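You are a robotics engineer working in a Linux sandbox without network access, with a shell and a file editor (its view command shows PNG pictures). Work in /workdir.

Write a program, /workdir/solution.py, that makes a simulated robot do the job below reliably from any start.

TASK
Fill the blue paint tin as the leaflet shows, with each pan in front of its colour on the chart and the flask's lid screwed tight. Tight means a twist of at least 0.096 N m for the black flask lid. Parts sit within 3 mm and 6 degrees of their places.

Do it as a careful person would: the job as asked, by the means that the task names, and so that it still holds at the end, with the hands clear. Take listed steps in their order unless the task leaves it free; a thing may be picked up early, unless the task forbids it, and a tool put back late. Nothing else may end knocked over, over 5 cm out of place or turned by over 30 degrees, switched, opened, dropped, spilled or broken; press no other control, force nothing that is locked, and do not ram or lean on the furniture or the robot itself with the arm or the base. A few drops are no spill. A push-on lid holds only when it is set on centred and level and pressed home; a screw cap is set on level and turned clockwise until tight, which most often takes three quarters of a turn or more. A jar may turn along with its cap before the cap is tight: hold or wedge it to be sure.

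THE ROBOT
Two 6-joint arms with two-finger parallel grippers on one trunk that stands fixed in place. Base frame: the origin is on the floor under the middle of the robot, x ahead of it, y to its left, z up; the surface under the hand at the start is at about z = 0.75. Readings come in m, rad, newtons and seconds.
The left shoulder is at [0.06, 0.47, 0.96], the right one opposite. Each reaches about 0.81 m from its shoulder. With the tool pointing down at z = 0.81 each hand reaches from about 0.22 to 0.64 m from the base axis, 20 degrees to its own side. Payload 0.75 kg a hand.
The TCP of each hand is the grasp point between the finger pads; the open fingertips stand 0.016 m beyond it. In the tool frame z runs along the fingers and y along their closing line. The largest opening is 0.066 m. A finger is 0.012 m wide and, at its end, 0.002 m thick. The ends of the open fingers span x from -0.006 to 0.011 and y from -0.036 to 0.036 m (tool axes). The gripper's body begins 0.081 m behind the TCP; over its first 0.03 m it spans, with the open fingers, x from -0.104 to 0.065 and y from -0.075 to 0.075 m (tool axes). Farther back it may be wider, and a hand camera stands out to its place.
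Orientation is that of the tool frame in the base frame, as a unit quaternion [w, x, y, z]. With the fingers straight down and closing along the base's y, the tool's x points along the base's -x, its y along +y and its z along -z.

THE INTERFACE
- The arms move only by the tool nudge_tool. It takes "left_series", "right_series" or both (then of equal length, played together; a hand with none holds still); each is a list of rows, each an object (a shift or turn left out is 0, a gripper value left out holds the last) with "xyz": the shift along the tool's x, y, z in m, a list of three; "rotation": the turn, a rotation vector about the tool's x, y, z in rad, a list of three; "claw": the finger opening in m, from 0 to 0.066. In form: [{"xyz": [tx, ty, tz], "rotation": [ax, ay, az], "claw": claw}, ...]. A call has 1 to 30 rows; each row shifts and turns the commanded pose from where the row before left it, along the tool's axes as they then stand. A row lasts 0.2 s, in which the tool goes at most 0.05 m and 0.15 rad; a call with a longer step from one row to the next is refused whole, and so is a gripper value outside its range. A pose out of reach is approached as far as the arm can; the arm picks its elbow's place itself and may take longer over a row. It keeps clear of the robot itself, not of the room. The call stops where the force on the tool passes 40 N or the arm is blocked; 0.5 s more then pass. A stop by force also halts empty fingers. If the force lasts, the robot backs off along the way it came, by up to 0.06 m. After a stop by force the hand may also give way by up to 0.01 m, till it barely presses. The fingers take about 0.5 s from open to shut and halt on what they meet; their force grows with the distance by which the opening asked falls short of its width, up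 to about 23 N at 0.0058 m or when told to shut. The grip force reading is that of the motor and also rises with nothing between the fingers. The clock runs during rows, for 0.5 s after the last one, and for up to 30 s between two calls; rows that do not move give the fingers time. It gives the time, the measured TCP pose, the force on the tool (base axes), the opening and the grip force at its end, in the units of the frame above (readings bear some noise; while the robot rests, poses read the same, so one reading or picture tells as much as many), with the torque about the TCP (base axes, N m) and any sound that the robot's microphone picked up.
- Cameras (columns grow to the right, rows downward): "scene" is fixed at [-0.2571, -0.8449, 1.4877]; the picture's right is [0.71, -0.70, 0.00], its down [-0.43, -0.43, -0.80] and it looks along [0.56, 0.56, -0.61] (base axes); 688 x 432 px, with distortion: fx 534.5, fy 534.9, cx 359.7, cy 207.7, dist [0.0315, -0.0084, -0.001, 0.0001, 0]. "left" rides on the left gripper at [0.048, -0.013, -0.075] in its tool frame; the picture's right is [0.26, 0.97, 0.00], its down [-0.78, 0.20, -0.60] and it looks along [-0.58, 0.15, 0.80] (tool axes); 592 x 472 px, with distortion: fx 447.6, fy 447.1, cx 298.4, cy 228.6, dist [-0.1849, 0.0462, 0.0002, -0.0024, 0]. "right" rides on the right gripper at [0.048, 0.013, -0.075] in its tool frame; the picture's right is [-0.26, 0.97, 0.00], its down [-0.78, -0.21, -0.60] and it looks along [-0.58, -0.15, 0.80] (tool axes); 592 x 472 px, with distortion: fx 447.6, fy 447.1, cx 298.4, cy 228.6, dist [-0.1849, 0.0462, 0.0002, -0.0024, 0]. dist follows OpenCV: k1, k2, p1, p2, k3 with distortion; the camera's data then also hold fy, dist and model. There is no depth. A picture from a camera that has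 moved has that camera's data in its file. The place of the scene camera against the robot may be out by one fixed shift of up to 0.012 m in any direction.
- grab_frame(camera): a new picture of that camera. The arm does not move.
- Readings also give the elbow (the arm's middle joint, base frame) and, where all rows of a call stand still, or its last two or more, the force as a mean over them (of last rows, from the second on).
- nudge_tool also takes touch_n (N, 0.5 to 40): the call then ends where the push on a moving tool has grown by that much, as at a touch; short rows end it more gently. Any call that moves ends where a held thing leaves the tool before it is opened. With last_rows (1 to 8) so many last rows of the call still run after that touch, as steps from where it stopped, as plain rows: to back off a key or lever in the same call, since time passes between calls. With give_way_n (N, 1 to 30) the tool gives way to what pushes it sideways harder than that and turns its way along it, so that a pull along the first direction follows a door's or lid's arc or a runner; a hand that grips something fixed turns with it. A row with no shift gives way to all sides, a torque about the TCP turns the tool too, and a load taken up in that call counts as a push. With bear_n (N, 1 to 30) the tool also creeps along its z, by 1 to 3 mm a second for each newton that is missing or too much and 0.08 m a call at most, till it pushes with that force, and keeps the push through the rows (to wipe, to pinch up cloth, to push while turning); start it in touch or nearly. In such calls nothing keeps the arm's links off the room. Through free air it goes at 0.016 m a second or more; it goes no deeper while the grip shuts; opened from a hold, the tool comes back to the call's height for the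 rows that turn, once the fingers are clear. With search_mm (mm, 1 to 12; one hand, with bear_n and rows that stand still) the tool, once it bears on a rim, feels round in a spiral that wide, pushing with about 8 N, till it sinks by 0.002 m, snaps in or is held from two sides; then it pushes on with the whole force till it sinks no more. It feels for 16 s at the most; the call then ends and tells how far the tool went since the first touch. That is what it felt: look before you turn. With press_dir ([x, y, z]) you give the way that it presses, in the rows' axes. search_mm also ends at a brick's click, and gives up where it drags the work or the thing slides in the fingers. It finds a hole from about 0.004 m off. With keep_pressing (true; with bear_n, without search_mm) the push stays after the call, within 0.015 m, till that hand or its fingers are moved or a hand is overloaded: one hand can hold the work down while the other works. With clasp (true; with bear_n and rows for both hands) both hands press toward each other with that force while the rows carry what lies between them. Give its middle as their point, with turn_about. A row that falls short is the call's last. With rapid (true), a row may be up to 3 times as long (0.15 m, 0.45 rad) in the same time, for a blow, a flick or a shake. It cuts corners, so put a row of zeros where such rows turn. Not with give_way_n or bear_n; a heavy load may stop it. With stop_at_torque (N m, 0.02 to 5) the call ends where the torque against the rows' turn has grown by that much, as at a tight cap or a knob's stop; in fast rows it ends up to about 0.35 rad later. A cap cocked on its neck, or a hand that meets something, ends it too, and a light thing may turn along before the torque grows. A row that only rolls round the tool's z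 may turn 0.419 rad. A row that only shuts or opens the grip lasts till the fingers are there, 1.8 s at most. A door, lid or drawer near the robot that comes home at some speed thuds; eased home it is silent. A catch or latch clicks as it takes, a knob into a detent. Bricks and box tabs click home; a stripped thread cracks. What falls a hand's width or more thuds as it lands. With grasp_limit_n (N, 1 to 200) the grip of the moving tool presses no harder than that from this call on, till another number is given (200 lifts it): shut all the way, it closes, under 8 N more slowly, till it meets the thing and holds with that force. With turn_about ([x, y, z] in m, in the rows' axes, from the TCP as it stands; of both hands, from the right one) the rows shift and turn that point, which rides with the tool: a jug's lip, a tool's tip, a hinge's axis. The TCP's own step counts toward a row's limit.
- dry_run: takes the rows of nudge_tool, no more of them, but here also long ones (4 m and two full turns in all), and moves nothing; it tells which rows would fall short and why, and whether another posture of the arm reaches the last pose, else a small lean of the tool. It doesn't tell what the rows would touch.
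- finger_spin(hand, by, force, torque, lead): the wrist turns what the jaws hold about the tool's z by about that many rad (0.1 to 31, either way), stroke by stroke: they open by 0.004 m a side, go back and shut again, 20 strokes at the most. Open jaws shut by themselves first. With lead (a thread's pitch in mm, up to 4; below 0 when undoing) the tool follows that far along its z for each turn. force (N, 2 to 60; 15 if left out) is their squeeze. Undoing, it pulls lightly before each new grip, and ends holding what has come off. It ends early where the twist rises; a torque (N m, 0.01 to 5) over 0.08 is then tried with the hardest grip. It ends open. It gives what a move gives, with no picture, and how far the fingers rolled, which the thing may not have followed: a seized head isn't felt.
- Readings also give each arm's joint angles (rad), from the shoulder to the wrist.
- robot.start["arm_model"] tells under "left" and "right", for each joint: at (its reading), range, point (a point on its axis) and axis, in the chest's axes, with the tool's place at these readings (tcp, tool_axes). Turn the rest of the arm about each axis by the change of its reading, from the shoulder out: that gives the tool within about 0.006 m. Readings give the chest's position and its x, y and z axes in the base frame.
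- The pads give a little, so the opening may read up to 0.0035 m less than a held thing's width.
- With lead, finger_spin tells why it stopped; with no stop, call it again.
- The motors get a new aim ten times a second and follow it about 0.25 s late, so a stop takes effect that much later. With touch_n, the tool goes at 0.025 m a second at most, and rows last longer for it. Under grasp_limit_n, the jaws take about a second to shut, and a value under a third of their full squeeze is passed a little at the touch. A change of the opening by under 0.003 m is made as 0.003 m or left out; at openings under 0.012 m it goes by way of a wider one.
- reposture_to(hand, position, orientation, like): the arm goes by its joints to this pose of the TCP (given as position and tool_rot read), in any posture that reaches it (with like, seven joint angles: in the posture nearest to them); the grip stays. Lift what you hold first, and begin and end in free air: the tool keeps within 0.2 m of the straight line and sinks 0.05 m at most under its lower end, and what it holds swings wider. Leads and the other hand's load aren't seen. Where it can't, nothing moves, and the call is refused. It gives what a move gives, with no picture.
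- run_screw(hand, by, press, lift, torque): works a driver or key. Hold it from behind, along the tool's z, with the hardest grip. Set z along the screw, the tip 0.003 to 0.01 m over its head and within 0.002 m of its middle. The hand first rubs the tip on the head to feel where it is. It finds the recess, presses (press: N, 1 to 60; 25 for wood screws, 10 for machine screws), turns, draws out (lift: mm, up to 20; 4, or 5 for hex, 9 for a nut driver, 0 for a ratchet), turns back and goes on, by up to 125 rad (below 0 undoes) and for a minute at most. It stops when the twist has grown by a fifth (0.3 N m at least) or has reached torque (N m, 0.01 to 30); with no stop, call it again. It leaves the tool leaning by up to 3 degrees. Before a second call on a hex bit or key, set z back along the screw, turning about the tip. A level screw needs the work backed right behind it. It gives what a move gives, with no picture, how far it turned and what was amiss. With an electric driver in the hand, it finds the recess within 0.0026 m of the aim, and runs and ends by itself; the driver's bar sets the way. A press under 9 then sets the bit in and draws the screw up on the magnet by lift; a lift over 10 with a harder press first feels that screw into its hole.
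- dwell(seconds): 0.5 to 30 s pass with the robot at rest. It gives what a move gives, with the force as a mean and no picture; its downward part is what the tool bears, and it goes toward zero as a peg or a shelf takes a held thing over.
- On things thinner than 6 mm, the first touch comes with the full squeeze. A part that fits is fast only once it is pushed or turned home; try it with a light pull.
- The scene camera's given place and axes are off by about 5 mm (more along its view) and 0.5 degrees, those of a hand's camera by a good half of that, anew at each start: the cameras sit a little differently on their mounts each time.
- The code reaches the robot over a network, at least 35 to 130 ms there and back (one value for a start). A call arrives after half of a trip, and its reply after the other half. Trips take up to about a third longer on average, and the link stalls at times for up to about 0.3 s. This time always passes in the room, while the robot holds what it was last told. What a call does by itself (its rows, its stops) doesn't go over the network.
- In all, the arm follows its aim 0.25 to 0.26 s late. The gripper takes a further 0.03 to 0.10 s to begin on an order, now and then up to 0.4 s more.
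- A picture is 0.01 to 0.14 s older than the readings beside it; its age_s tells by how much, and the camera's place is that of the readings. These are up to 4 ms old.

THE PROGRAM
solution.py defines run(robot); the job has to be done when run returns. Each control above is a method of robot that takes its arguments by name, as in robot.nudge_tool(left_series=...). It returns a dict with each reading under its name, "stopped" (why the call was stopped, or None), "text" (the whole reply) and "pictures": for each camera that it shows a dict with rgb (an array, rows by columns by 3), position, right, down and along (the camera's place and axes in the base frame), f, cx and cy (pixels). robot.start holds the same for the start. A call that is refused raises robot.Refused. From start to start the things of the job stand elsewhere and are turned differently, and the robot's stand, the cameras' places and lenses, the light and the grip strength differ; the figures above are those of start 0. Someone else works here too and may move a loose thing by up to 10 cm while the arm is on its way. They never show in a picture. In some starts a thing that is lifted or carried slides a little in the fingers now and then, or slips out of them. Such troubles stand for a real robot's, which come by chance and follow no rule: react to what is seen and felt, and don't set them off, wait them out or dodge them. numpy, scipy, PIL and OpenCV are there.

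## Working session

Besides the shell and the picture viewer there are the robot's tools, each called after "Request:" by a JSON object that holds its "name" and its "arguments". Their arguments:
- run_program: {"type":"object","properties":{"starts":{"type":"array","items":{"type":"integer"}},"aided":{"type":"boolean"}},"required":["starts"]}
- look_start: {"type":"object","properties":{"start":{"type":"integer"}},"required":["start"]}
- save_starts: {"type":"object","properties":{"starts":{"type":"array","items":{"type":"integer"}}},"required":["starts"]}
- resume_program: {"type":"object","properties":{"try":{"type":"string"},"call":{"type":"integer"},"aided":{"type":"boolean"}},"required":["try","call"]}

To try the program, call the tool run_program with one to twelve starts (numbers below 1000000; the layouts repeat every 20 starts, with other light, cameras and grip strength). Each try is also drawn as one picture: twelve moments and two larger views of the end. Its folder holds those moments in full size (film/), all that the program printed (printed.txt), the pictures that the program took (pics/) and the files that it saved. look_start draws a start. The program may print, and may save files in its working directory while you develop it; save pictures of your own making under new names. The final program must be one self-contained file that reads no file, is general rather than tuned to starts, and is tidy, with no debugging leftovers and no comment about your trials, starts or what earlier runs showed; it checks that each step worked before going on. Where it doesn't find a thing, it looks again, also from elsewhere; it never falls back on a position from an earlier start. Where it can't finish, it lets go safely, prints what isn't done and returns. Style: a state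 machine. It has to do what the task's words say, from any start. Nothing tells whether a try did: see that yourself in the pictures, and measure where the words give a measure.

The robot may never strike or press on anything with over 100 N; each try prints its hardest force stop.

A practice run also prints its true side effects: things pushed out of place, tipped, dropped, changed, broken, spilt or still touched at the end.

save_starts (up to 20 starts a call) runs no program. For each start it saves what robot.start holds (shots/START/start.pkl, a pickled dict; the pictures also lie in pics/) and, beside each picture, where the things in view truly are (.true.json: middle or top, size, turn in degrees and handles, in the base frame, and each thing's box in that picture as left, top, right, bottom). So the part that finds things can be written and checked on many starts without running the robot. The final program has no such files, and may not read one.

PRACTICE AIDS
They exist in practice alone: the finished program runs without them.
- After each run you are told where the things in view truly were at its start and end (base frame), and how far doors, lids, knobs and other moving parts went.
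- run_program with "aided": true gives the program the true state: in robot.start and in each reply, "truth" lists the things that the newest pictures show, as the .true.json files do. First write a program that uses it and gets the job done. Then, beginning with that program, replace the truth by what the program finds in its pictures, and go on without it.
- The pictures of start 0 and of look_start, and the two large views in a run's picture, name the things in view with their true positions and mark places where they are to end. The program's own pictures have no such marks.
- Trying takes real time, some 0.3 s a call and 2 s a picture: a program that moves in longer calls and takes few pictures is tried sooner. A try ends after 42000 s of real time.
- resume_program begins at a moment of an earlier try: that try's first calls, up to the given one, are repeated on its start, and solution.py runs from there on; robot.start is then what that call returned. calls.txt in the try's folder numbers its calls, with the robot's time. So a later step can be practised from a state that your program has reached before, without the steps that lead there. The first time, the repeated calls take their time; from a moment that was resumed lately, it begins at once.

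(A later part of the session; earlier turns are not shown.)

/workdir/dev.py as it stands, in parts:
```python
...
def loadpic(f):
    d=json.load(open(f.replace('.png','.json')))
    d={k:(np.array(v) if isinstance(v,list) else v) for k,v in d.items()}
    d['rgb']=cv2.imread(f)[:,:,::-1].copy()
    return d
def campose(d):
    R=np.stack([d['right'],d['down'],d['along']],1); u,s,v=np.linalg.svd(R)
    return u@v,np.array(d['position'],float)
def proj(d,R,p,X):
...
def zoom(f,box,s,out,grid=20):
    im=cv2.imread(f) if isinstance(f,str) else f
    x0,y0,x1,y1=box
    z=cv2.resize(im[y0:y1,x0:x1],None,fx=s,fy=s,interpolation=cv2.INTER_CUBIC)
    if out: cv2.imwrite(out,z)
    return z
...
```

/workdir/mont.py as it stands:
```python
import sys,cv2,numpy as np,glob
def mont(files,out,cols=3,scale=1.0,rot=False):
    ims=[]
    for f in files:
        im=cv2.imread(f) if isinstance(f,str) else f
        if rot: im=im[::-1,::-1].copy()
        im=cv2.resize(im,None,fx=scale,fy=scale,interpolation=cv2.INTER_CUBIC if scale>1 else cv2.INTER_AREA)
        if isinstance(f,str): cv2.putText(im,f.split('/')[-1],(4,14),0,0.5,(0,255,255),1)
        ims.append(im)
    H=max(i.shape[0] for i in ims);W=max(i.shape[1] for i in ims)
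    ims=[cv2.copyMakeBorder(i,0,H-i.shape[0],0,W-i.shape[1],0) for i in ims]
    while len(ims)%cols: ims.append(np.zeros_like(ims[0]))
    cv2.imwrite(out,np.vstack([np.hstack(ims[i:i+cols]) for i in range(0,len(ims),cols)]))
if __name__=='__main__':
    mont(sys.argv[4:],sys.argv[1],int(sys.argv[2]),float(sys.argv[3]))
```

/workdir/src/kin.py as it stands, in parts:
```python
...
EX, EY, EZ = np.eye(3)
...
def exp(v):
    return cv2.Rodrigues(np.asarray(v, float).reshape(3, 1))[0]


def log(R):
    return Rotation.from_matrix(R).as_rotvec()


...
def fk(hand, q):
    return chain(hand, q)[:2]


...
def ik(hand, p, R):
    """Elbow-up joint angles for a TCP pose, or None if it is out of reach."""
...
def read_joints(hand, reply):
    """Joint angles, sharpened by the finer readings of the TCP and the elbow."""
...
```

```bash
cd /workdir; cat > src/vis.py <<'E'
MM = 1e-3


class View:
    """One picture, with the camera's pose and the channels in which edges are sought."""

    def __init__(self, picture):
        self.focal = np.array([picture["f"], picture.get("fy", picture["f"])], float)
        self.centre = np.array([picture["cx"], picture["cy"]], float)
        self.dist = np.array(picture.get("dist", np.zeros(5)), float)
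        u, _, v = np.linalg.svd(np.stack([picture["right"], picture["down"], picture["along"]], 1))
        self.read = pose(picture["position"], u @ v)
        self.T = self.read.copy()
        rgb = cv2.GaussianBlur(np.asarray(picture["rgb"], np.float32), (0, 0), 0.7)
        high, low = rgb.max(2), rgb.min(2)
        plain = (high - low < 0.3 * high) & (high >= np.percentile(high, 60))
        white = np.percentile(rgb[plain] if plain.sum() > 500 else rgb.reshape(-1, 3), 80, axis=0)
        self.rgb = (rgb / np.maximum(white, 1)).astype(np.float32)
        high, low = self.rgb.max(2), self.rgb.min(2)
        self.size = np.array(high.shape[::-1])
        self.light = self.rgb.mean(2)
        self.chroma = high - low
        self.channels = np.stack([self.light, self.chroma, self.rgb[..., 0] - self.rgb[..., 2], low])
        dark = ((high < 0.3) & (self.chroma < 0.1)).astype(np.uint8)
        dark = cv2.morphologyEx(dark, cv2.MORPH_OPEN, np.ones((9, 9), np.uint8))
        self.masked = cv2.dilate(dark, np.ones((9, 9), np.uint8)) > 0

    def pixel(self, Y):
        """Pixels of points given in the camera's axes."""
        z = np.maximum(Y[..., 2], 1e-3)
        x, y = np.clip(Y[..., 0] / z, -1.3, 1.3), np.clip(Y[..., 1] / z, -1.3, 1.3)
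        k1, k2, p1, p2, k3 = self.dist
        r2 = x * x + y * y
        g = 1 + r2 * (k1 + r2 * (k2 + r2 * k3))
        bent = [x * g + 2 * p1 * x * y + p2 * (r2 + 2 * x * x), y * g + p1 * (r2 + 2 * y * y) + 2 * p2 * x * y]
        return np.stack(bent, -1) * self.focal + self.centre

    def project(self, X):
        return self.pixel(apply(inverse(self.T), X))

    def on_plane(self, uv, z):
        """Where the rays through these pixels meet the level plane at z."""
        K = np.array([[self.focal[0], 0, self.centre[0]], [0, self.focal[1], self.centre[1]], [0, 0, 1]])
        flat = cv2.undistortPointsIter(np.asarray(uv, float).reshape(-1, 1, 2), K, self.dist, None, None,
                                       (cv2.TERM_CRITERIA_COUNT, 15, 0)).reshape(-1, 2)
        rays = np.c_[flat, np.ones(len(flat))] @ self.T[:3, :3].T
        return self.T[:3, 3] + rays * ((z - self.T[2, 3]) / np.minimum(rays[:, 2], -1e-3))[:, None]

    def inside(self, uv, margin=3):
        return np.all((uv >= margin) & (uv <= self.size - 1 - margin), -1)

    def clear(self, uv):
        i = np.clip(np.round(uv).astype(int), 0, self.size - 1)
        return self.inside(uv) & ~self.masked[i[..., 1], i[..., 0]]


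def pose(p, R=np.eye(3)):
    T = np.eye(4)
    T[:3, :3], T[:3, 3] = R, p
    return T


def inverse(T):
    return pose(-T[:3, :3].T @ T[:3, 3], T[:3, :3].T)


def apply(T, X):
    return np.asarray(X) @ T[:3, :3].T + T[:3, 3]


def step(d):
    return pose(d[:3], exp(d[3:]))


def unstep(T):
    return np.r_[T[:3, 3], log(T[:3, :3])]


def sample(image, uv):
    uv = np.asarray(uv, np.float32)
    flat = uv.reshape(len(uv), -1, 2)
    out = cv2.remap(image, flat[..., 0], flat[..., 1], cv2.INTER_LINEAR, borderMode=cv2.BORDER_REPLICATE)
    return out.reshape(uv.shape[:-1] + image.shape[2:])


LIGHT, CHROMA, WARM, PALE = range(4)


def edge(a, b, high, channel, spacing=2.5, trim=1.0):
    """Rows [point, tangent, side on which the channel is higher, channel] along an edge given in mm."""
    a, b = np.array(a, float), np.array(b, float)
    length = np.linalg.norm(b - a)
    t = (b - a) / length
    s = np.linspace(trim, length - trim, max(2, int(length / spacing)))
    return np.array([np.r_[(a + t * d) * MM, t, high, channel] for d in s])


def frame(x, y, z, hx, hy, inward, channel, **options):
    """The four edges of a level rectangle; inward is 1 if the channel is higher inside it."""
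    rows = []
    for s in (-1, 1):
        rows.append(edge((x + s * hx, y - hy, z), (x + s * hx, y + hy, z), -s * inward * EX, channel, **options))
        rows.append(edge((x - hx, y + s * hy, z), (x + hx, y + s * hy, z), -s * inward * EY, channel, **options))
    return np.vstack(rows)


def ring(radius, z, inward, channel, count=40):
    a = np.arange(count) * 2 * np.pi / count
    out = np.c_[np.cos(a), np.sin(a), 0 * a]
    return np.c_[(out * radius + z * EZ) * MM, np.cross(EZ, out), -inward * out, np.full(count, channel)]


def moved(T, edges):
    R = T[:3, :3]
    return np.c_[apply(T, edges[:, :3]), edges[:, 3:6] @ R.T, edges[:, 6:9] @ R.T, edges[:, 9]]


def block(x, y, z0, z1, hx, hy):
    return np.array([[x - hx, y - hy, z0], [x + hx, y + hy, z1]]) * MM


def hidden(X, eye, blocks):
    """Which points lie behind one of the blocks, seen from the eye."""
    if not len(blocks):
        return np.zeros(len(X), bool)
    d = eye - X
    d = d / np.linalg.norm(d, axis=1)[:, None] + 1e-12
    t = (np.asarray(blocks)[None] - (X + d * 0.4 * MM)[:, None, None]) / d[:, None, None]
    near, far = t.min(2).max(2), t.max(2).min(2)
    return np.any(far > np.maximum(near, 0), 1)


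def outline(view, C, edges):
    """Pixels and picture normals (toward the higher side) of edges, C taking them to camera axes."""
    uv = view.pixel(apply(C, edges[:, :3]))
    t = view.pixel(apply(C, edges[:, :3] + edges[:, 3:6] * MM)) - uv
    side = view.pixel(apply(C, edges[:, :3] + edges[:, 6:9] * MM)) - uv
    n = np.c_[-t[:, 1], t[:, 0]] / (np.linalg.norm(t, axis=1)[:, None] + 1e-9)
    return uv, n * np.sign(np.sum(n * side, 1))[:, None]


def seek(view, uv, n, channel, reach, masked=True):
    """Distance along each normal to the best rising edge, and that edge's strength."""
    s = np.arange(-reach - 2, reach + 3)
    t = np.c_[-n[:, 1], n[:, 0]]
    grid = uv[:, None, None] + s[None, :, None, None] * n[:, None, None] \
        + np.array([-2, 0, 2])[None, None, :, None] * t[:, None, None]
    profile = np.zeros(grid.shape[:2])
    for c in np.unique(channel):
        profile[channel == c] = sample(view.channels[int(c)], grid[channel == c]).mean(2)
    rise = profile[:, 2:] - profile[:, :-2]
    usable = (view.clear if masked else view.inside)(grid[:, 2:-2, 1])
    mid = rise[:, 1:-1]
    peak = usable & (mid >= rise[:, :-2]) & (mid >= rise[:, 2:]) & (mid > 0)
    worth = np.where(peak, np.sqrt(np.clip(mid, 0, 0.25)) * np.exp(-0.6 * (s[2:-2] / reach) ** 2), 0)
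    k = worth.argmax(1)
    i = np.arange(len(k))
    a, b, c = rise[i, k], rise[i, k + 1], rise[i, k + 2]
    offset = s[2:-2][k] + 0.5 * (a - c) / np.minimum(a - 2 * b + c, -1e-9)
    return np.where(peak[i, k], offset, 0), np.where(peak[i, k], b, 0)


def best_shift(view, uv, n, channel, reach):
    """The shift of the whole outline, in pixels, that puts most of it on edges."""
    s = np.arange(-reach, reach + 1, 2)
    shifts = np.stack(np.meshgrid(s, s), -1).reshape(-1, 2)
    score = np.zeros(len(shifts))
    for c in np.unique(channel):
        soft = cv2.GaussianBlur(view.channels[int(c)], (0, 0), 2.0)
        at = np.round(uv[channel == c]).astype(int)[:, None] + shifts[None]
        i = np.clip(at, 0, view.size - 1)
        slope = sum(cv2.Sobel(soft, cv2.CV_32F, 1 - k, k)[i[..., 1], i[..., 0]] * n[channel == c, k, None] for k in (0, 1))
        score += (np.tanh(slope / 0.12) * view.clear(at)).sum(0)
    return shifts[np.argmax(score * np.exp(-0.1 * np.sum(shifts ** 2, 1) / reach ** 2))]


def align(view, C, edges, sigma, visible=None, reaches=(10, 6, 4, 3, 2), search=0, prior=None, masked=True):
    """Fits a model's pose C (model to camera) to the picture's edges.

    sigma is the prior's spread (m, rad) in the model's axes. Returns the pose, its covariance,
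    the share of the visible outline that was matched and the number of matched points.
    """
    prior = C if prior is None else prior
    weight0 = np.diag(1 / np.asarray(sigma, float) ** 2)
    share, count, H = 0.0, 0, weight0
    for reach in ((0,) if search else ()) + tuple(reaches):
        keep = (view.clear if masked else view.inside)(view.pixel(apply(C, edges[:, :3])))
        if visible is not None:
            keep &= visible(edges[:, :3], inverse(C)[:3, 3])
        part = edges[keep]
        if len(part) < 8:
            return C, np.linalg.inv(weight0), 0.0, 0
        uv, n = outline(view, C, part)
        if reach:
            offset, strength = seek(view, uv, n, part[:, 9], reach, masked)
        else:
            offset, strength = n @ best_shift(view, uv, n, part[:, 9], search), np.ones(len(uv))
        goal = np.sum(uv * n, 1) + offset
        trust = np.clip((strength - 0.012) / 0.06, 0, 1)
        for _ in range(4):
            def along(T):
                return np.sum(view.pixel(apply(T, part[:, :3])) * n, 1)
            now = along(C)
            J = np.stack([(along(C @ step(d * 1e-5)) - now) / 1e-5 for d in np.eye(6)], 1)
            r = goal - now
            scale = max(0.5, 0.25 * reach, np.median(np.abs(r[trust > 0])) if np.any(trust > 0) else 0) if reach else 20
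            w = trust / (1 + (r / scale) ** 2) ** 2 / scale ** 2 / 4
            H = J.T @ (J * w[:, None]) + weight0
            C = C @ step(np.linalg.solve(H, J.T @ (w * r) - weight0 @ unstep(inverse(prior) @ C)))
        count = int(np.sum((np.abs(r) < 1.2) & (trust > 0.1)))
        share = count / len(part)
    return C, np.linalg.inv(H), share, count
E
cat > ba1.py <<'E'
from dev import *
exec(open('src/kin.py').read()+open('src/vis.py').read())
from scipy.optimize import least_squares
par=dict(wx=16.4,wy=100.5,wp=23,whx=15.5,why=10,t=3,zt=19.3,fx=1.4,fy=-97.4,fh=18.5,ft=3,zf=13,ra=49.5,rb=115.5,rz=26,lx=104,lz=25,rx=0,ry=0,cx=106,cy=100.1,cp=23,cz=2,chy=9,chx=13,kx=-24.3,ki=4.8,ko=9,kh=4,ky1=-16.9,ky2=75.3,kz=22.6,phx=8.2,phy=13.7,pz=12.6)
SP=dict(spacing=2.5)
def model(q):
    class Q: pass
    Q.__dict__  # noqa
    g=lambda k:q[k]
    E={}
    def fr(x,y,z,hx,hy,inw,ch,n=(8,8),trim=1.0):
        rows=[]
        for s in(-1,1):
            for d in np.linspace(-hy+trim,hy-trim,n[1]): rows.append(np.r_[np.array([x+s*hx,y+d,z])*MM,EY,-s*inw*EX,ch])
            for d in np.linspace(-hx+trim,hx-trim,n[0]): rows.append(np.r_[np.array([x+d,y+s*hy,z])*MM,EX,-s*inw*EY,ch])
        return np.array(rows)
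    E['wells']=np.vstack([fr(g('wx'),g('wy')-i*g('wp'),g('zt'),g('whx'),g('why'),-1,LIGHT,(8,5)) for i in range(8)])
    E['tray']=fr(g('wx'),g('wy')-3.5*g('wp'),g('zt'),g('whx')+g('t'),3.5*g('wp')+g('why')+g('t'),1,LIGHT,(10,40))
    E['fin']=fr(g('fx'),g('fy'),g('zf'),g('fh'),g('fh'),-1,LIGHT,(10,10))
    E['fout']=fr(g('fx'),g('fy'),g('zf'),g('fh')+g('ft'),g('fh')+g('ft'),1,LIGHT,(10,10))
    E['rim']=fr(g('rx'),g('ry'),g('rz'),g('ra'),g('rb'),1,WARM,(20,40),8)
    E['lid']=fr(g('lx'),g('ry'),g('lz'),g('ra'),g('rb'),1,WARM,(20,40),8)
    sw=[]
    for i in range(8):
        y=g('cy')-i*g('cp')
        for s in(-1,1):
            for d in np.linspace(-9,9,6): sw.append(np.r_[np.array([g('cx')+d,y+s*g('chy'),g('cz')])*MM,EX,-s*EY,CHROMA])
            for d in (-0.8,0,0.8): sw.append(np.r_[np.array([g('cx')+s*g('chx'),y+d,g('cz')])*MM,EY,-s*EX,CHROMA])
    E['sw']=np.array(sw)
    E['clip']=np.vstack([fr(g('kx')+s*(g('ki')+g('ko'))/2,y,g('kz'),(g('ko')-g('ki'))/2,g('kh'),1,LIGHT,(2,4)) for s in(-1,1) for y in(g('ky1'),g('ky2'))])
    pe=fr(0,0,g('pz'),g('phx'),g('phy'),1,CHROMA,(5,8))
    E['pans']=np.vstack([moved(pose(np.array([x,y,0])*MM,exp(np.radians(a)*EZ)),pe) for x,y,a in PANS])
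    return E
def blocks(q):
    B=[block(q['wx'],q['wy']-3.5*q['wp'],0,q['zt']-.1,q['whx']+q['t'],3.5*q['wp']+q['why']+q['t'])]
    for x,z in((0,q['rz']-.1),(q['lx'],q['lz']-.1)):
        for s in(-1,1): B+=[block(x+s*(q['ra']+.8),0,0,z,.7,q['rb']),block(x,s*(q['rb']+.8),0,z,q['ra'],.7)]
    return B
PANS=[(-19,-225,-85),(41,165,-97),(41,-165,-87),(-19,225,-90),(-19,-165,-94),(41,225,-82),(41,-225,-84)]
def draw(v,C,e,s=1):
    im=np.clip(v.rgb[:,:,::-1]*200,0,255).astype(np.uint8);im=cv2.resize(im,None,fx=s,fy=s,interpolation=cv2.INTER_CUBIC)
    uv=v.pixel(apply(C,e[:,:3]))
    for u in uv[v.clear(uv)]: cv2.circle(im,tuple(np.round(((u+.5)*s-.5)*16).astype(int)),16,(0,0,255),-1,cv2.LINE_AA,4)
    return im
if __name__=='__main__':
    P='runs/004_start2/pics/';O=pose([0.402,0.05,0.756])
    names=[f for f in sorted(glob.glob(P+'*.png')) if f[-14:].split('/')[-1][:3] not in('000','029','036','038','040','053','055') and 'scene' not in f]
    V=[View(loadpic(f)) for f in names];Cs=[]
    B=blocks(par);vis=lambda X,eye:~hidden(X,eye,B)
    E=np.vstack(list(model(par).values()))
    for f,v in zip(names,V):
        T=v.read.copy()
        if 'left' in f: T[:3,:3]=exp(np.radians([-2,-1.4,1.2]))@T[:3,:3];T[:3,3]+=[-.004,-.004,0]
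        C,cov,sh,n=align(v,inverse(T)@O,E,[.02]*3+[.1]*3,vis,search=40,reaches=(12,10,8,6,4,3));Cs.append(C);print(f,sh,n)
    keys=list(par);x=np.array([par[k] for k in keys],float);x0=x.copy()
    for reach in (8,6,5,4,3,3,2,2):
        q=dict(zip(keys,x));E=np.vstack(list(model(q).values()));B=blocks(q)
        dE=[(np.vstack(list(model(dict(zip(keys,x+d*.01))).values()))[:,:3]-E[:,:3])/.01 for d in np.eye(len(x))]
        A=[];b=[];N=len(x)+6*len(V)
        for i,(v,C) in enumerate(zip(V,Cs)):
            k=v.clear(v.pixel(apply(C,E[:,:3])))&vis(E[:,:3],inverse(C)[:3,3]);e=E[k]
            uv,n=outline(v,C,e);off,st=seek(v,uv,n,e[:,9],reach)
            al=lambda T,X:np.sum(v.pixel(apply(T,X))*n,1);now=al(C,e[:,:3])
            J=np.zeros((len(e),N))
            for j,d in enumerate(dE): J[:,j]=(al(C,e[:,:3]+d[k]*.01)-now)/.01
            for j,d in enumerate(np.eye(6)): J[:,len(x)+6*i+j]=(al(C@step(d*1e-5),e[:,:3])-now)/1e-5
            w=np.sqrt(np.clip((st-.012)/.06,0,1)/(1+(off/(reach*.4))**2)**2)
            A.append(J*w[:,None]);b.append(off*w)
        A=np.vstack(A);b=np.concatenate(b);H=A.T@A;g=A.T@b
        pw=np.array([1e4 if k in('pz',) else 1e-2 for k in keys])
        H[:len(x),:len(x)]+=np.diag(pw);g[:len(x)]+=pw*(x0-x)
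        d=np.linalg.solve(H,g);x+=d[:len(x)]
        Cs=[C@step(d[len(x)+6*i:][:6]) for i,C in enumerate(Cs)]
        print(reach,np.sqrt(np.mean(b**2)))
    q=dict(zip(keys,x));print({k:round(float(a),2) for k,a in q.items()});print(np.sqrt(np.diag(np.linalg.inv(H)))[:len(x)].round(2))
    E=np.vstack(list(model(q).values()));B=blocks(q)
    pickle.dump((q,names,Cs),open('ba.pkl','wb'))
    for f,v,C in zip(names,V,Cs):
        T=O@inverse(C);print(f[-13:],(T[:3,3]-v.read[:3,3])*1000,np.degrees(log(T[:3,:3]@v.read[:3,:3].T)))
    from mont import mont
    mont([draw(v,C,E[vis(E[:,:3],inverse(C)[:3,3])]) for v,C in list(zip(V,Cs))[::2]],'v/a.png',3)
E
python3 ba1.py
```

```text
runs/004_start2/pics/003_left.png 0.7396870554765291 520
runs/004_start2/pics/006_left.png 0.7331081081081081 434
runs/004_start2/pics/008_left.png 0.7171717171717171 284
runs/004_start2/pics/010_left.png 0.7108108108108108 263
runs/004_start2/pics/012_left.png 0.7053571428571429 316
runs/004_start2/pics/015_left.png 0.7426900584795322 254
runs/004_start2/pics/017_left.png 0.7743362831858407 350
runs/004_start2/pics/020_left.png 0.7215909090909091 381
runs/004_start2/pics/022_left.png 0.7506561679790026 286
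runs/004_start2/pics/024_left.png 0.7521739130434782 346
runs/004_start2/pics/027_left.png 0.5662650602409639 94
runs/004_start2/pics/032_left.png 0.6588235294117647 224
runs/004_start2/pics/043_right.png 0.45051194539249145 132
runs/004_start2/pics/045_right.png 0.7083993660855784 447
runs/004_start2/pics/048_right.png 0.7389277389277389 317
runs/004_start2/pics/050_right.png 0.568733153638814 211
8 0.8163629195255027
6 0.47687680792913717
5 0.31401136687298326
4 0.25823592897661685
3 0.22312992542764268
3 0.22095811647880334
2 0.18617540682570236
2 0.18468627346883815
{'wx': 15.01, 'wy': 99.89, 'wp': 22.57, 'whx': 15.38, 'why': 9.91, 't': 2.86, 'zt': 21.56, 'fx': 0.03, 'fy': -92.73, 'fh': 18.31, 'ft': 2.9, 'zf': 16.6, 'ra': 49.01, 'rb': 114.89, 'rz': 24.6, 'lx': 103.97, 'lz': 24.6, 'rx': 0.01, 'ry': -0.08, 'cx': 103.97, 'cy': 99.94, 'cp': 22.58, 'cz': 4.86, 'chy': 8.74, 'chx': 16.6, 'kx': -24.97, 'ki': 5.19, 'ko': 8.24, 'kh': 3.75, 'ky1': -15.16, 'ky2': 74.67, 'kz': 25.46, 'phx': 7.95, 'phy': 13.63, 'pz': 12.6}
[0.08 0.14 0.02 0.02 0.01 0.02 0.12 0.07 0.16 0.03 0.04 0.12 0.05 0.1  0.11 0.12 0.12 0.07 0.12 0.13 0.14 0.02 0.14 0.02 0.04 0.08 0.03 0.04 0.04 0.15 0.14 0.13 0.07 0.05 0.01]
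/003_left.png [-6.9482 -5.5269 -2.7223] [-1.5685 -1.9895  1.3856]
/006_left.png [-5.8842 -4.8189 -2.6095] [-1.5884 -2.0457  1.4914]
/008_left.png [-5.3737 -4.5521 -1.107 ] [-1.8232 -2.0104  1.116 ]
/010_left.png [-5.3248 -4.3091 -1.1497] [-1.8564 -1.9939  1.1505]
/012_left.png [-5.6893 -4.8508 -1.1804] [-1.9183 -1.8813  1.1433]
/015_left.png [-5.0956 -4.2069 -3.4482] [-1.2612 -2.1377  1.7102]
/017_left.png [-7.4458 -4.2295 -2.6981] [-1.91   -2.296   1.0482]
/020_left.png [-7.5939 -4.2659 -2.3684] [-1.928  -2.3618  1.1396]
/022_left.png [-8.0901 -4.259  -3.3544] [-2.0357 -2.1004  1.0737]
/024_left.png [-7.5763 -3.9362 -1.8942] [-1.775  -2.555   1.1343]
/027_left.png [-7.6701 -4.0316 -1.4661] [-1.6582 -2.6465  1.1932]
/032_left.png [-6.5244 -2.2465 -0.8547] [-1.359  -2.9969  1.2189]
043_right.png [ 2.8229 -1.8818  2.9076] [-0.6605  1.9149 -1.3573]
045_right.png [ 5.7514 -0.5056 -4.5777] [-0.2029  0.1899 -0.7036]
048_right.png [ 5.988  -0.4311 -4.6955] [-0.2377  0.1059 -0.6756]
050_right.png [ 0.2824 -5.4181 -4.6639] [-0.1423 -0.1352 -0.6784]
```

View /workdir/v/a.png

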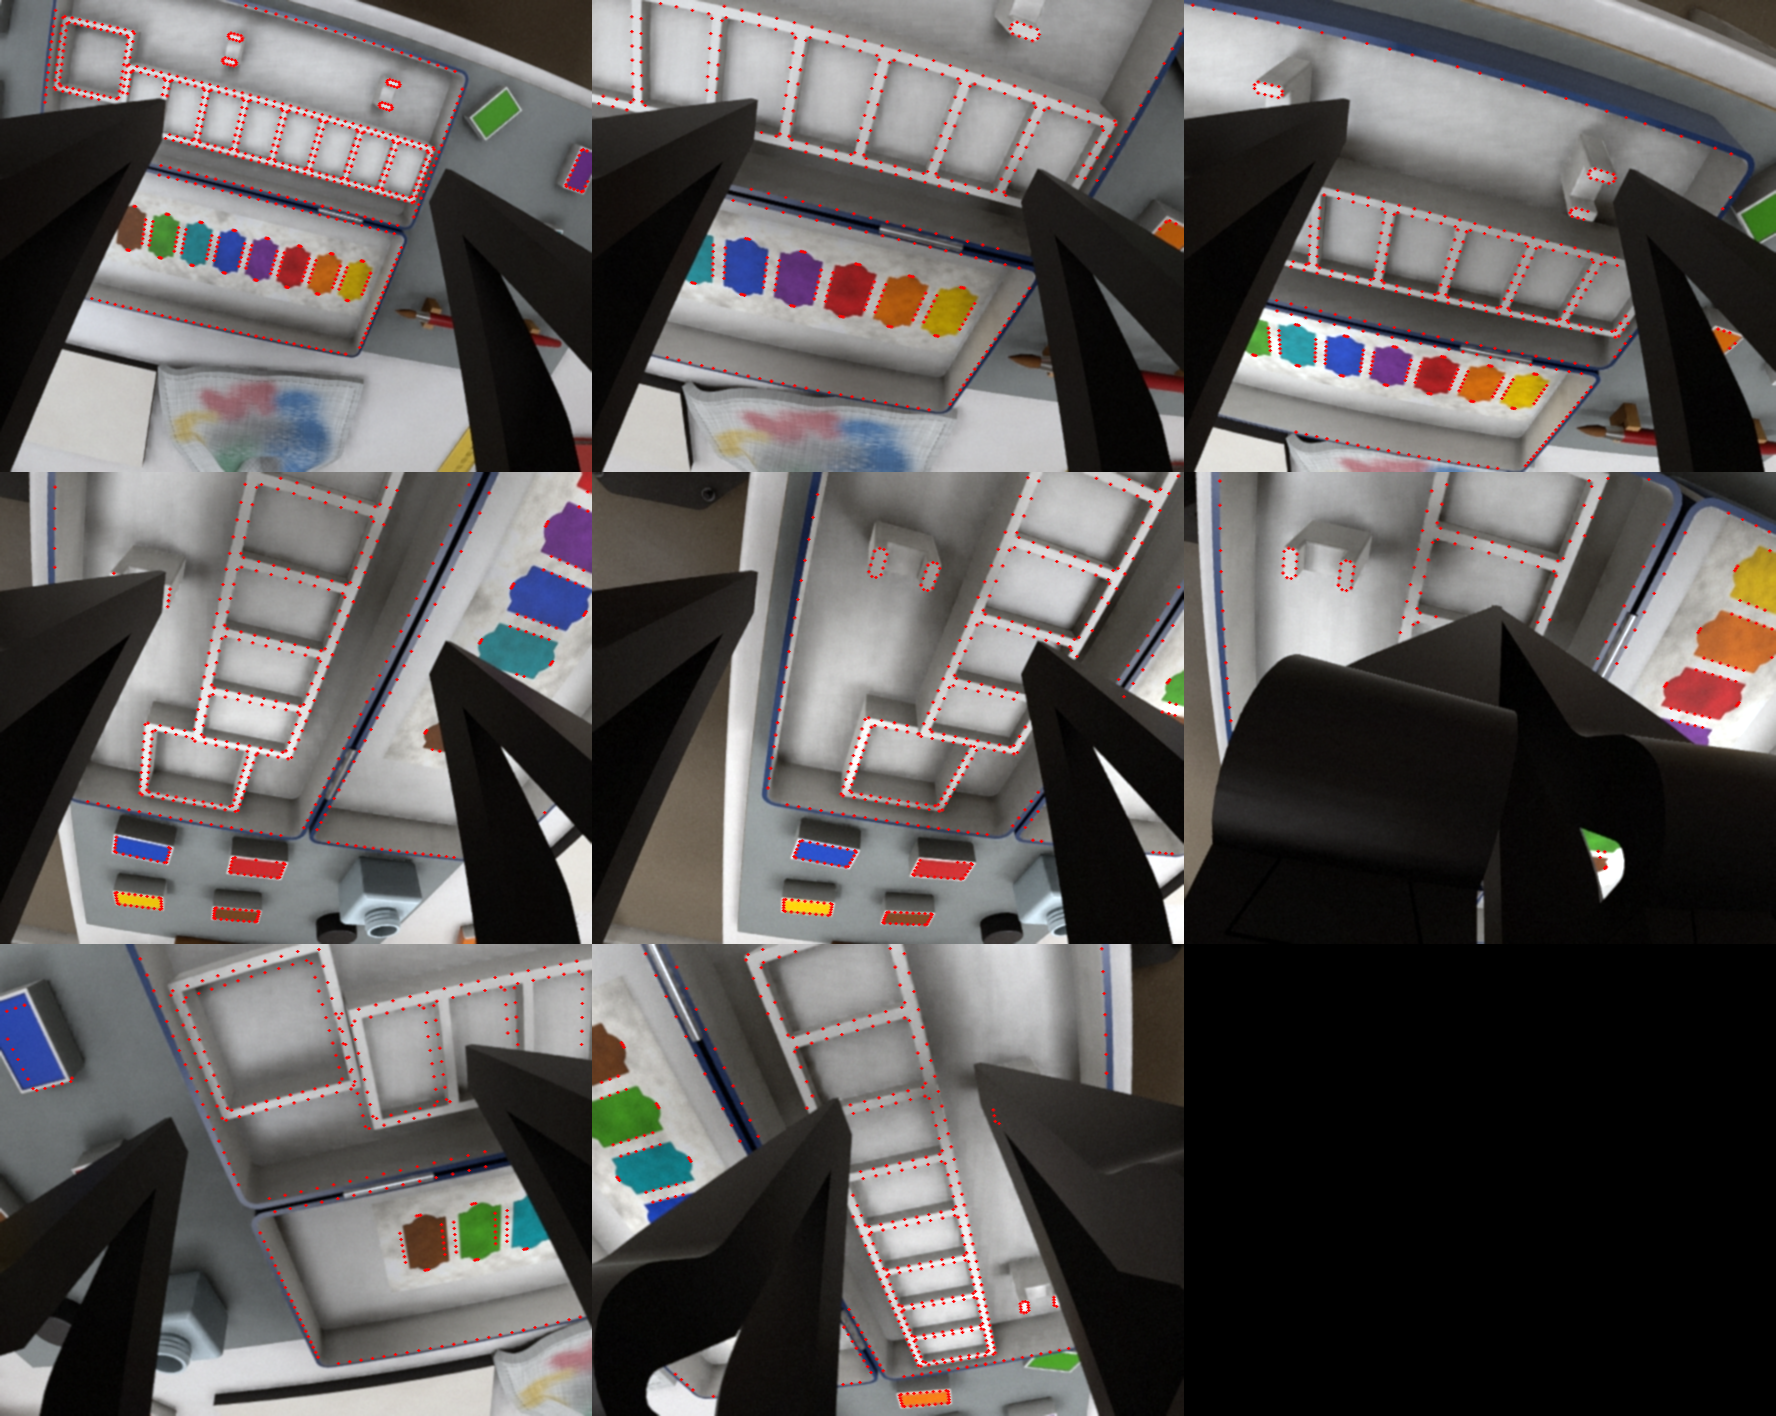

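```bash
cd /workdir; python3 - <<'E'
import re
s=open('ba1.py').read()
s=re.sub(r"par=dict\(.*\)\n","par=dict(wx=15,wy=100,wp=22.6,whx=15.4,why=9.9,t=2.86,zt=21.5,fx=0,fy=-92.8,fh=18.3,ft=2.9,zf=16.6,ra=49,rb=115,rz=24.6,lx=104,lz=24.6,rx=0,ry=0,cx=104,cy=100,cp=22.6,cz=4.9,chy=8.75,chx=16.6,kx=-25,ki=5.2,ko=8.2,kh=3.75,ky1=-15,ky2=75,kz=25.5,phx=7.95,phy=13.6,pz=12.6)\n",s,1)
s=s.replace("    mont([draw","    0 and mont([draw")
open('ba1.py','w').write(s)
E
python3 ba1.py | tail -38
cat > /tmp/t.py <<'E'
import sys; sys.path.insert(0,'/workdir')
from dev import *
from mont import mont
P='runs/004_start2/pics/'
mont([zoom(P+'040_right.png',(350,280,490,440),5,None),zoom(P+'038_right.png',(360,80,510,250),5,None),zoom(P+'038_right.png',(170,130,290,270),5,None),zoom(P+'024_left.png',(80,30,220,150),5,None),zoom(P+'032_left.png',(230,110,350,260),5,None),zoom(P+'040_right.png',(360,100,490,250),5,None)],'v/a.png',3,0.8)
E
python3 /tmp/t.py
```

```text
runs/004_start2/pics/012_left.png 0.9645232815964523 435
runs/004_start2/pics/015_left.png 0.9764705882352941 332
runs/004_start2/pics/017_left.png 1.0 474
runs/004_start2/pics/020_left.png 0.9684601113172542 522
runs/004_start2/pics/022_left.png 0.9825870646766169 395
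runs/004_start2/pics/024_left.png 0.9400428265524625 439
runs/004_start2/pics/027_left.png 0.975609756097561 160
runs/004_start2/pics/032_left.png 0.9581005586592178 343
runs/004_start2/pics/043_right.png 0.9869706840390879 303
runs/004_start2/pics/045_right.png 0.9937791601866252 639
runs/004_start2/pics/048_right.png 0.9742990654205608 417
runs/004_start2/pics/050_right.png 0.9869791666666666 379
8 0.30374724600372116
6 0.2641360918564548
5 0.25407544503024615
4 0.24002154356858516
3 0.22014599650334682
3 0.2187858138907423
2 0.18674810801849862
2 0.18521741895800964
{'wx': 15.01, 'wy': 99.88, 'wp': 22.58, 'whx': 15.39, 'why': 9.91, 't': 2.86, 'zt': 21.52, 'fx': 0.03, 'fy': -92.88, 'fh': 18.33, 'ft': 2.87, 'zf': 16.54, 'ra': 49.04, 'rb': 114.97, 'rz': 24.56, 'lx': 104.01, 'lz': 24.57, 'rx': 0.01, 'ry': -0.15, 'cx': 104.0, 'cy': 99.93, 'cp': 22.59, 'cz': 4.83, 'chy': 8.74, 'chx': 16.61, 'kx': -24.99, 'ki': 5.19, 'ko': 8.24, 'kh': 3.75, 'ky1': -15.23, 'ky2': 74.65, 'kz': 25.42, 'phx': 7.98, 'phy': 13.64, 'pz': 12.6}
[0.07 0.14 0.02 0.02 0.01 0.02 0.12 0.07 0.13 0.03 0.04 0.12 0.04 0.09 0.11 0.12 0.12 0.07 0.11 0.12 0.14 0.02 0.14 0.02 0.04 0.07 0.03 0.04 0.04 0.14 0.14 0.13 0.06 0.05 0.01]
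/003_left.png [-6.9604 -5.5284 -2.616 ] [-1.5803 -1.9859  1.3856]
/006_left.png [-5.8974 -4.862  -2.5357] [-1.593  -2.0416  1.493 ]
/008_left.png [-5.403  -4.5973 -1.0898] [-1.8216 -2.0127  1.117 ]
/010_left.png [-5.3529 -4.3519 -1.14  ] [-1.8557 -1.9962  1.1515]
/012_left.png [-5.7446 -4.9051 -1.1773] [-1.915  -1.8859  1.1444]
/015_left.png [-5.1349 -4.2574 -3.4305] [-1.2601 -2.1404  1.7126]
/017_left.png [-7.4679 -4.2726 -2.6736] [-1.9075 -2.3016  1.0506]
/020_left.png [-7.6381 -4.2771 -2.3601] [-1.9276 -2.3692  1.1403]
/022_left.png [-8.1538 -4.337  -3.3281] [-2.0249 -2.1107  1.0831]
/024_left.png [-7.5922 -3.9373 -1.8859] [-1.7747 -2.5601  1.1335]
/027_left.png [-7.678  -4.0242 -1.4613] [-1.6623 -2.6475  1.1919]
/032_left.png [-6.5253 -2.1889 -0.8249] [-1.358  -3.0036  1.2254]
043_right.png [ 1.326  -6.044  -4.8227] [-0.1526  0.0185 -0.7092]
045_right.png [ 5.7216 -0.6629 -4.5578] [-0.1996  0.1769 -0.7019]
048_right.png [ 5.9712 -0.5392 -4.6964] [-0.2318  0.1001 -0.6731]
050_right.png [ 0.1822 -5.749  -4.7142] [-0.0896 -0.1589 -0.6685]<stdin>:3: DeprecationWarning: 'count' is passed as positional argument
```

View /workdir/v/a.png

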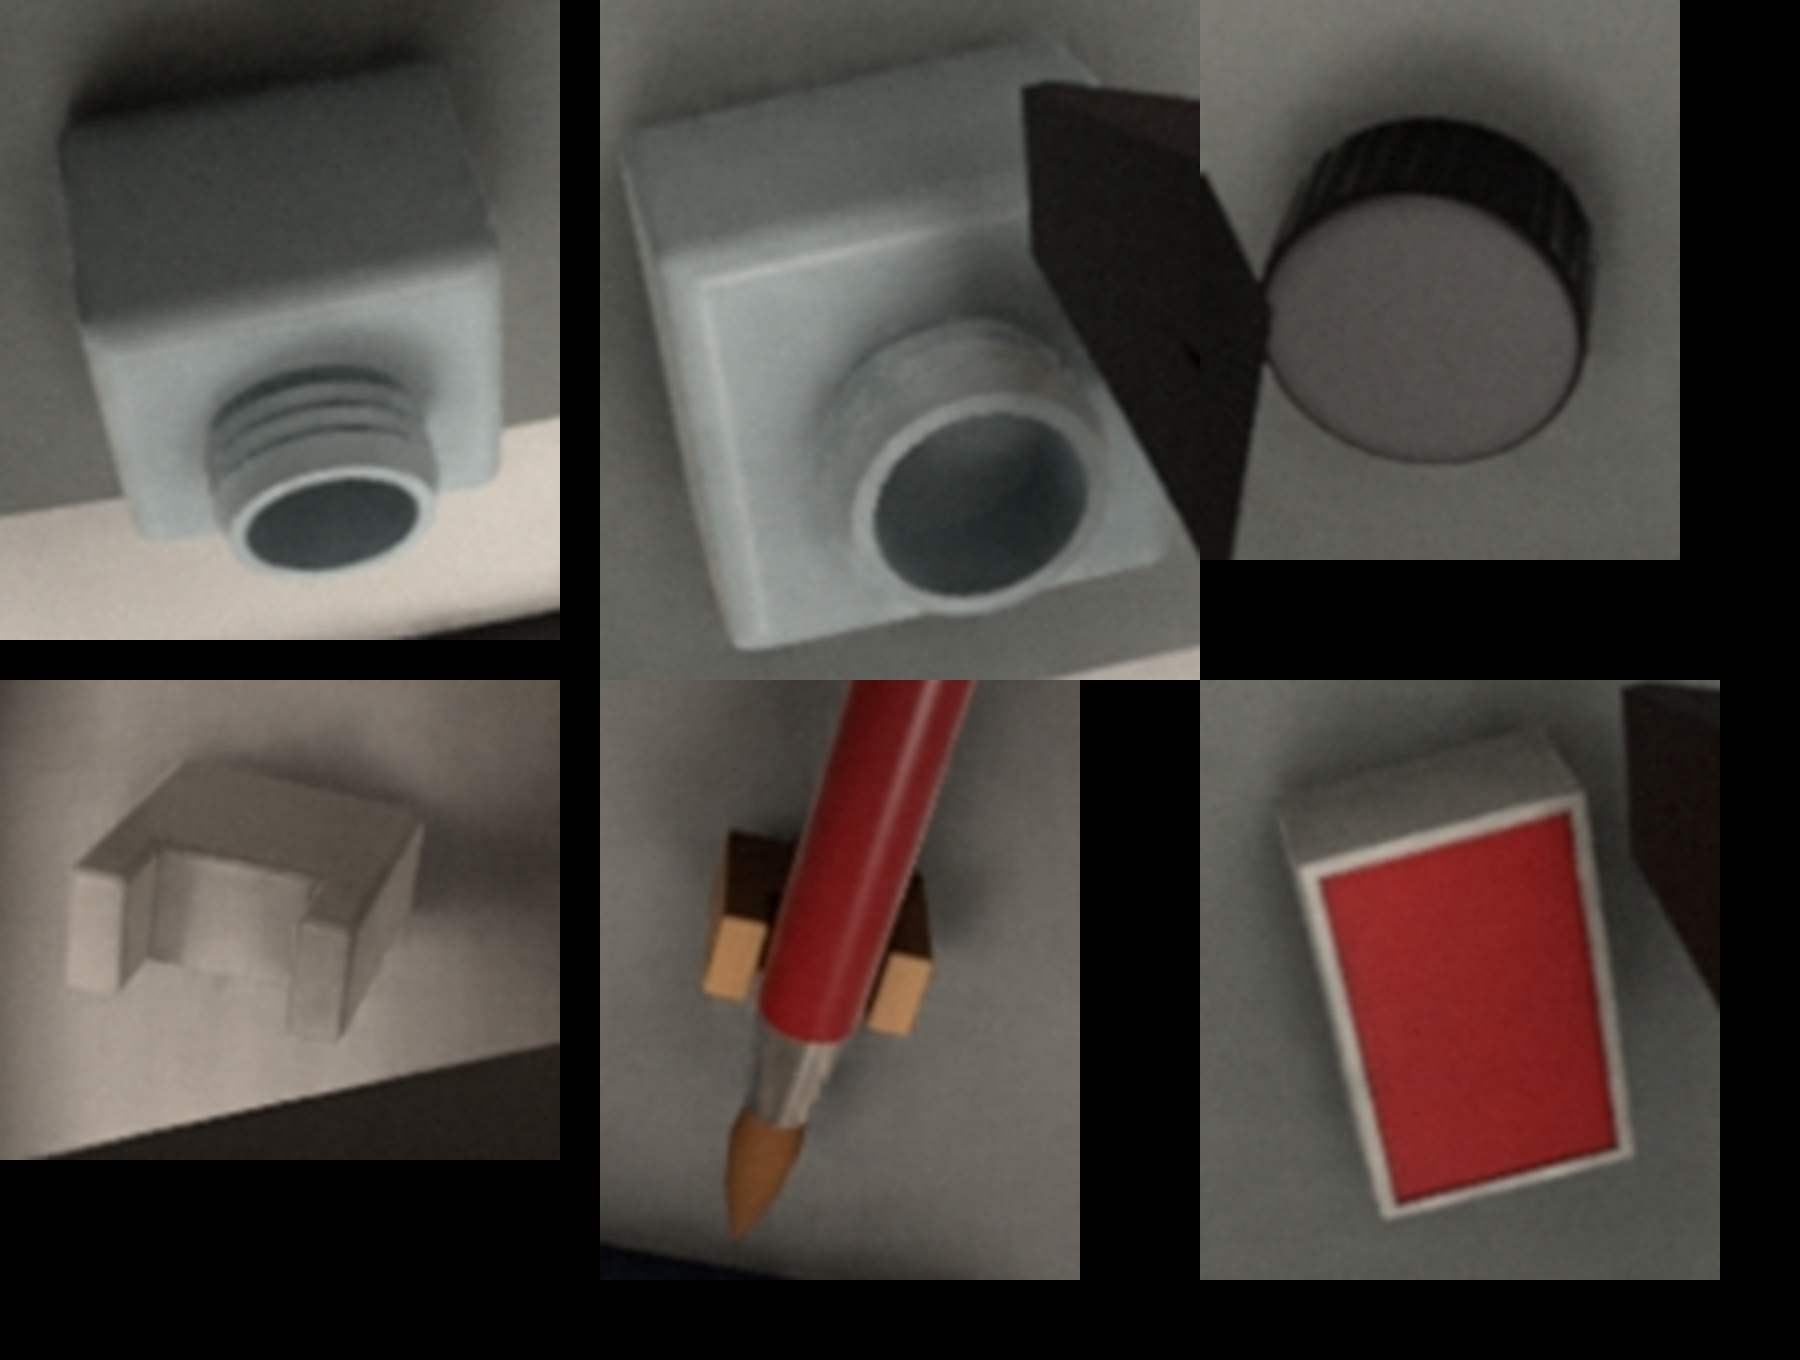

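```bash
cd /workdir; cat > src/model.py <<'E'
COLOURS = ("yellow", "orange", "red", "purple", "blue", "teal", "green", "brown")
WELL_X, WELL_Y, WELL_PITCH, WELL_TOP, WELL_FLOOR = 15.0, 100.0, 22.6, 21.5, 15.5
BAY_Y, BAY_TOP, BAY_FLOOR = -92.8, 16.5, 3.5
CLIP_X, CLIP_YS, CLIP_TOP = -25.0, (-15.1, 74.8), 25.4
CHART_X, CHART_Z, RIM_TOP = 104.0, 4.8, 24.55
TRAY_Y = WELL_Y - 3.5 * WELL_PITCH


def tin_edges():
    rows = [frame(WELL_X, TRAY_Y, WELL_TOP, 18.25, 91.85, 1, LIGHT, spacing=4),
            frame(0, BAY_Y, BAY_TOP, 18.35, 18.35, -1, LIGHT, spacing=3),
            frame(0, BAY_Y, BAY_TOP, 21.2, 21.2, 1, LIGHT, spacing=3),
            frame(0, 0, RIM_TOP, 49.0, 115.0, 1, WARM, spacing=5, trim=8),
            frame(CHART_X, 0, RIM_TOP, 49.0, 115.0, 1, WARM, spacing=5, trim=8)]
    for k in range(8):
        y = WELL_Y - k * WELL_PITCH
        rows.append(frame(WELL_X, y, WELL_TOP, 15.4, 9.9, -1, LIGHT, spacing=3.5, trim=1.5))
        for s in (-1, 1):
            rows.append(edge((CHART_X - 10, y + s * 8.75, CHART_Z), (CHART_X + 10, y + s * 8.75, CHART_Z),
                             -s * EY, CHROMA, spacing=3))
            rows.append(edge((CHART_X + s * 16.6, y - 1.8, CHART_Z), (CHART_X + s * 16.6, y + 1.8, CHART_Z),
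                             -s * EX, CHROMA))
    for y in CLIP_YS:
        rows += [frame(CLIP_X + s * 6.7, y, CLIP_TOP, 1.5, 3.75, 1, LIGHT, spacing=1.8) for s in (-1, 1)]
    return np.vstack(rows)


def tin_blocks():
    blocks = [block(WELL_X, TRAY_Y, 0, WELL_TOP - 0.1, 18.2, 91.8)]
    for s in (-1, 1):
        for x in (0, CHART_X):
            blocks += [block(x + s * 50, 0, 0, RIM_TOP - 0.1, 0.9, 115), block(x, s * 116, 0, RIM_TOP - 0.1, 49, 0.9)]
        blocks += [block(CLIP_X + s * 6.7, y, 0, CLIP_TOP - 0.1, 1.4, 3.7) for y in CLIP_YS]
    return blocks


TIN_EDGES, TIN_BLOCKS = tin_edges(), tin_blocks()
E
cat >> dev.py <<'E'
def loadsrc(g,*names):
    for n in names: exec(compile(open(f'/workdir/src/{n}.py').read(),f'/workdir/src/{n}.py','exec'),g)
E
cat > /tmp/t.py <<'E'
import sys; sys.path.insert(0,'/workdir')
from dev import *
loadsrc(globals(),'kin','vis','model')
L=pickle.load(open('runs/006_start2/log.pkl','rb'));O=pose([0.402,0.05,0.756])
vis=lambda X,eye:~hidden(X,eye,TIN_BLOCKS)
np.set_printoptions(precision=2)
import time
for l in L:
    if 'pic' not in l: continue
    t=time.time();v=View(l['pic']);T=v.read.copy()
    T[:3,:3]=exp(np.radians([-1.9,-2.3,1.1]))@T[:3,:3];T[:3,3]+=[-.007,-.004,-.002]
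    C,cov,sh,n=align(v,inverse(T)@O,TIN_EDGES,[.02]*3+[.1]*3,vis,search=30)
    T=O@inverse(C);q=read_joints('left',l['r']);F=pose(*fk('left',q));M=inverse(F)@v.read
    D=T@inverse(M); qt=ik('left',D[:3,3],D[:3,:3])
    print(round((l['qc']['left']-L[0]['qc']['left'])[0]*1000),round(sh,2),(D[:3,3]-F[:3,3])*1000,np.degrees(log(D[:3,:3]@F[:3,:3].T)),(qt-q)*1000,M[:3,3]*1000,np.degrees(log(M[:3,:3])),round(time.time()-t,2))
E
python3 /tmp/t.py
```

```text
0 0.97 [-3.4  -5.93 -0.09] [-1.85 -2.53  1.1 ] [ 16.66 -28.21  53.25 -10.18 -78.95  40.69] [ 48.5  -13.83 -74.67] [-31.2  -24.03  72.45] 0.17
6 0.97 [-3.49 -5.76 -0.05] [-1.82 -2.56  1.14] [ 16.78 -29.12  54.48 -10.14 -79.77  40.54] [ 48.08 -13.86 -74.24] [-31.14 -24.06  72.39] 0.15
12 0.94 [-3.23 -5.99 -0.21] [-1.84 -2.54  1.15] [ 16.51 -27.68  52.18  -9.01 -78.94  39.76] [ 48.22 -13.93 -74.25] [-31.14 -24.06  72.39] 0.15
18 0.98 [-3.28 -6.07 -0.48] [-1.79 -2.54  1.18] [ 16.84 -26.97  51.18  -8.78 -78.28  40.08] [ 48.45 -14.02 -74.28] [-31.16 -24.01  72.41] 0.15
24 0.97 [-3.31 -5.98 -0.69] [-1.76 -2.53  1.23] [ 16.74 -26.81  51.14  -8.08 -78.29  39.92] [ 48.44 -13.85 -74.51] [-31.2  -23.99  72.43] 0.15
30 0.95 [-3.3  -5.92 -0.89] [-1.71 -2.5   1.27] [ 16.59 -26.2   49.98  -7.01 -77.25  39.08] [ 48.38 -13.76 -74.41] [-31.19 -23.94  72.43] 0.15
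24 0.95 [-3.19 -5.97 -0.98] [-1.72 -2.54  1.23] [ 16.82 -25.77  49.93  -8.39 -77.91  39.89] [ 48.39 -13.86 -74.62] [-31.24 -23.97  72.49] 0.15
18 0.96 [-3.39 -5.84 -0.65] [-1.76 -2.51  1.2 ] [ 16.62 -26.92  51.16  -7.98 -77.77  39.73] [ 48.52 -13.7  -74.59] [-31.17 -23.97  72.37] 0.15
12 0.95 [-3.33 -5.8  -0.35] [-1.76 -2.54  1.17] [ 16.64 -27.48  51.73  -9.1  -77.87  40.37] [ 48.26 -13.75 -74.4 ] [-31.14 -24.02  72.48] 0.15
6 0.95 [-3.43 -5.92 -0.23] [-1.78 -2.52  1.13] [ 16.77 -27.5   51.98  -9.35 -77.83  40.57] [ 48.55 -13.89 -74.52] [-31.22 -23.99  72.43] 0.15
0 0.94 [-3.58 -5.62  0.11] [-1.81 -2.55  1.1 ] [ 16.51 -29.53  54.9   -9.79 -79.14  40.24] [ 48.24 -13.69 -74.3 ] [-31.2  -24.01  72.39] 0.15
-6 0.96 [-3.42 -5.77  0.38] [-1.84 -2.53  1.07] [ 16.33 -29.2   53.97 -10.16 -78.48  40.32] [ 48.18 -13.92 -74.46] [-31.17 -24.01  72.43] 0.15
-12 0.98 [-3.41 -5.84  0.86] [-1.85 -2.5   1.05] [ 16.21 -29.75  53.75 -10.42 -77.16  40.36] [ 48.4  -14.1  -74.15] [-31.16 -24.03  72.41] 0.14
-18 0.98 [-3.65 -6.06  0.54] [-1.89 -2.5   1.05] [ 16.72 -29.45  54.96 -10.83 -78.86  41.62] [ 48.45 -13.77 -74.5 ] [-31.21 -24.02  72.45] 0.15
-24 0.98 [-3.66 -6.01  1.01] [-1.91 -2.49  1.04] [ 16.55 -30.16  55.08 -11.23 -78.04  42.11] [ 48.41 -13.78 -74.51] [-31.19 -24.03  72.44] 0.14
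-30 0.93 [-3.79 -6.    1.5 ] [-1.96 -2.45  1.  ] [ 16.31 -31.08  55.85 -11.2  -77.72  41.8 ] [ 48.58 -13.59 -74.59] [-31.28 -24.04  72.38] 0.13
-24 0.94 [-3.54 -5.79  1.46] [-1.89 -2.41  1.01] [ 15.76 -30.4   54.31 -10.84 -75.92  40.74] [ 48.23 -13.86 -74.15] [-31.17 -24.    72.4 ] 0.13
-18 0.97 [-3.65 -6.18  0.89] [-1.92 -2.48  1.04] [ 16.69 -29.94  55.01 -10.89 -78.43  41.65] [ 48.55 -13.75 -74.25] [-31.19 -24.01  72.44] 0.14
-12 0.98 [-3.49 -6.22  0.76] [-1.91 -2.48  1.07] [ 16.65 -29.25  53.84 -10.58 -78.2   41.29] [ 48.41 -13.97 -74.37] [-31.15 -23.97  72.35] 0.14
-6 0.99 [-3.36 -6.19  0.52] [-1.91 -2.49  1.12] [ 16.5  -28.78  53.33  -9.74 -78.72  40.72] [ 48.39 -14.28 -74.46] [-31.03 -23.88  72.44] 0.14
```

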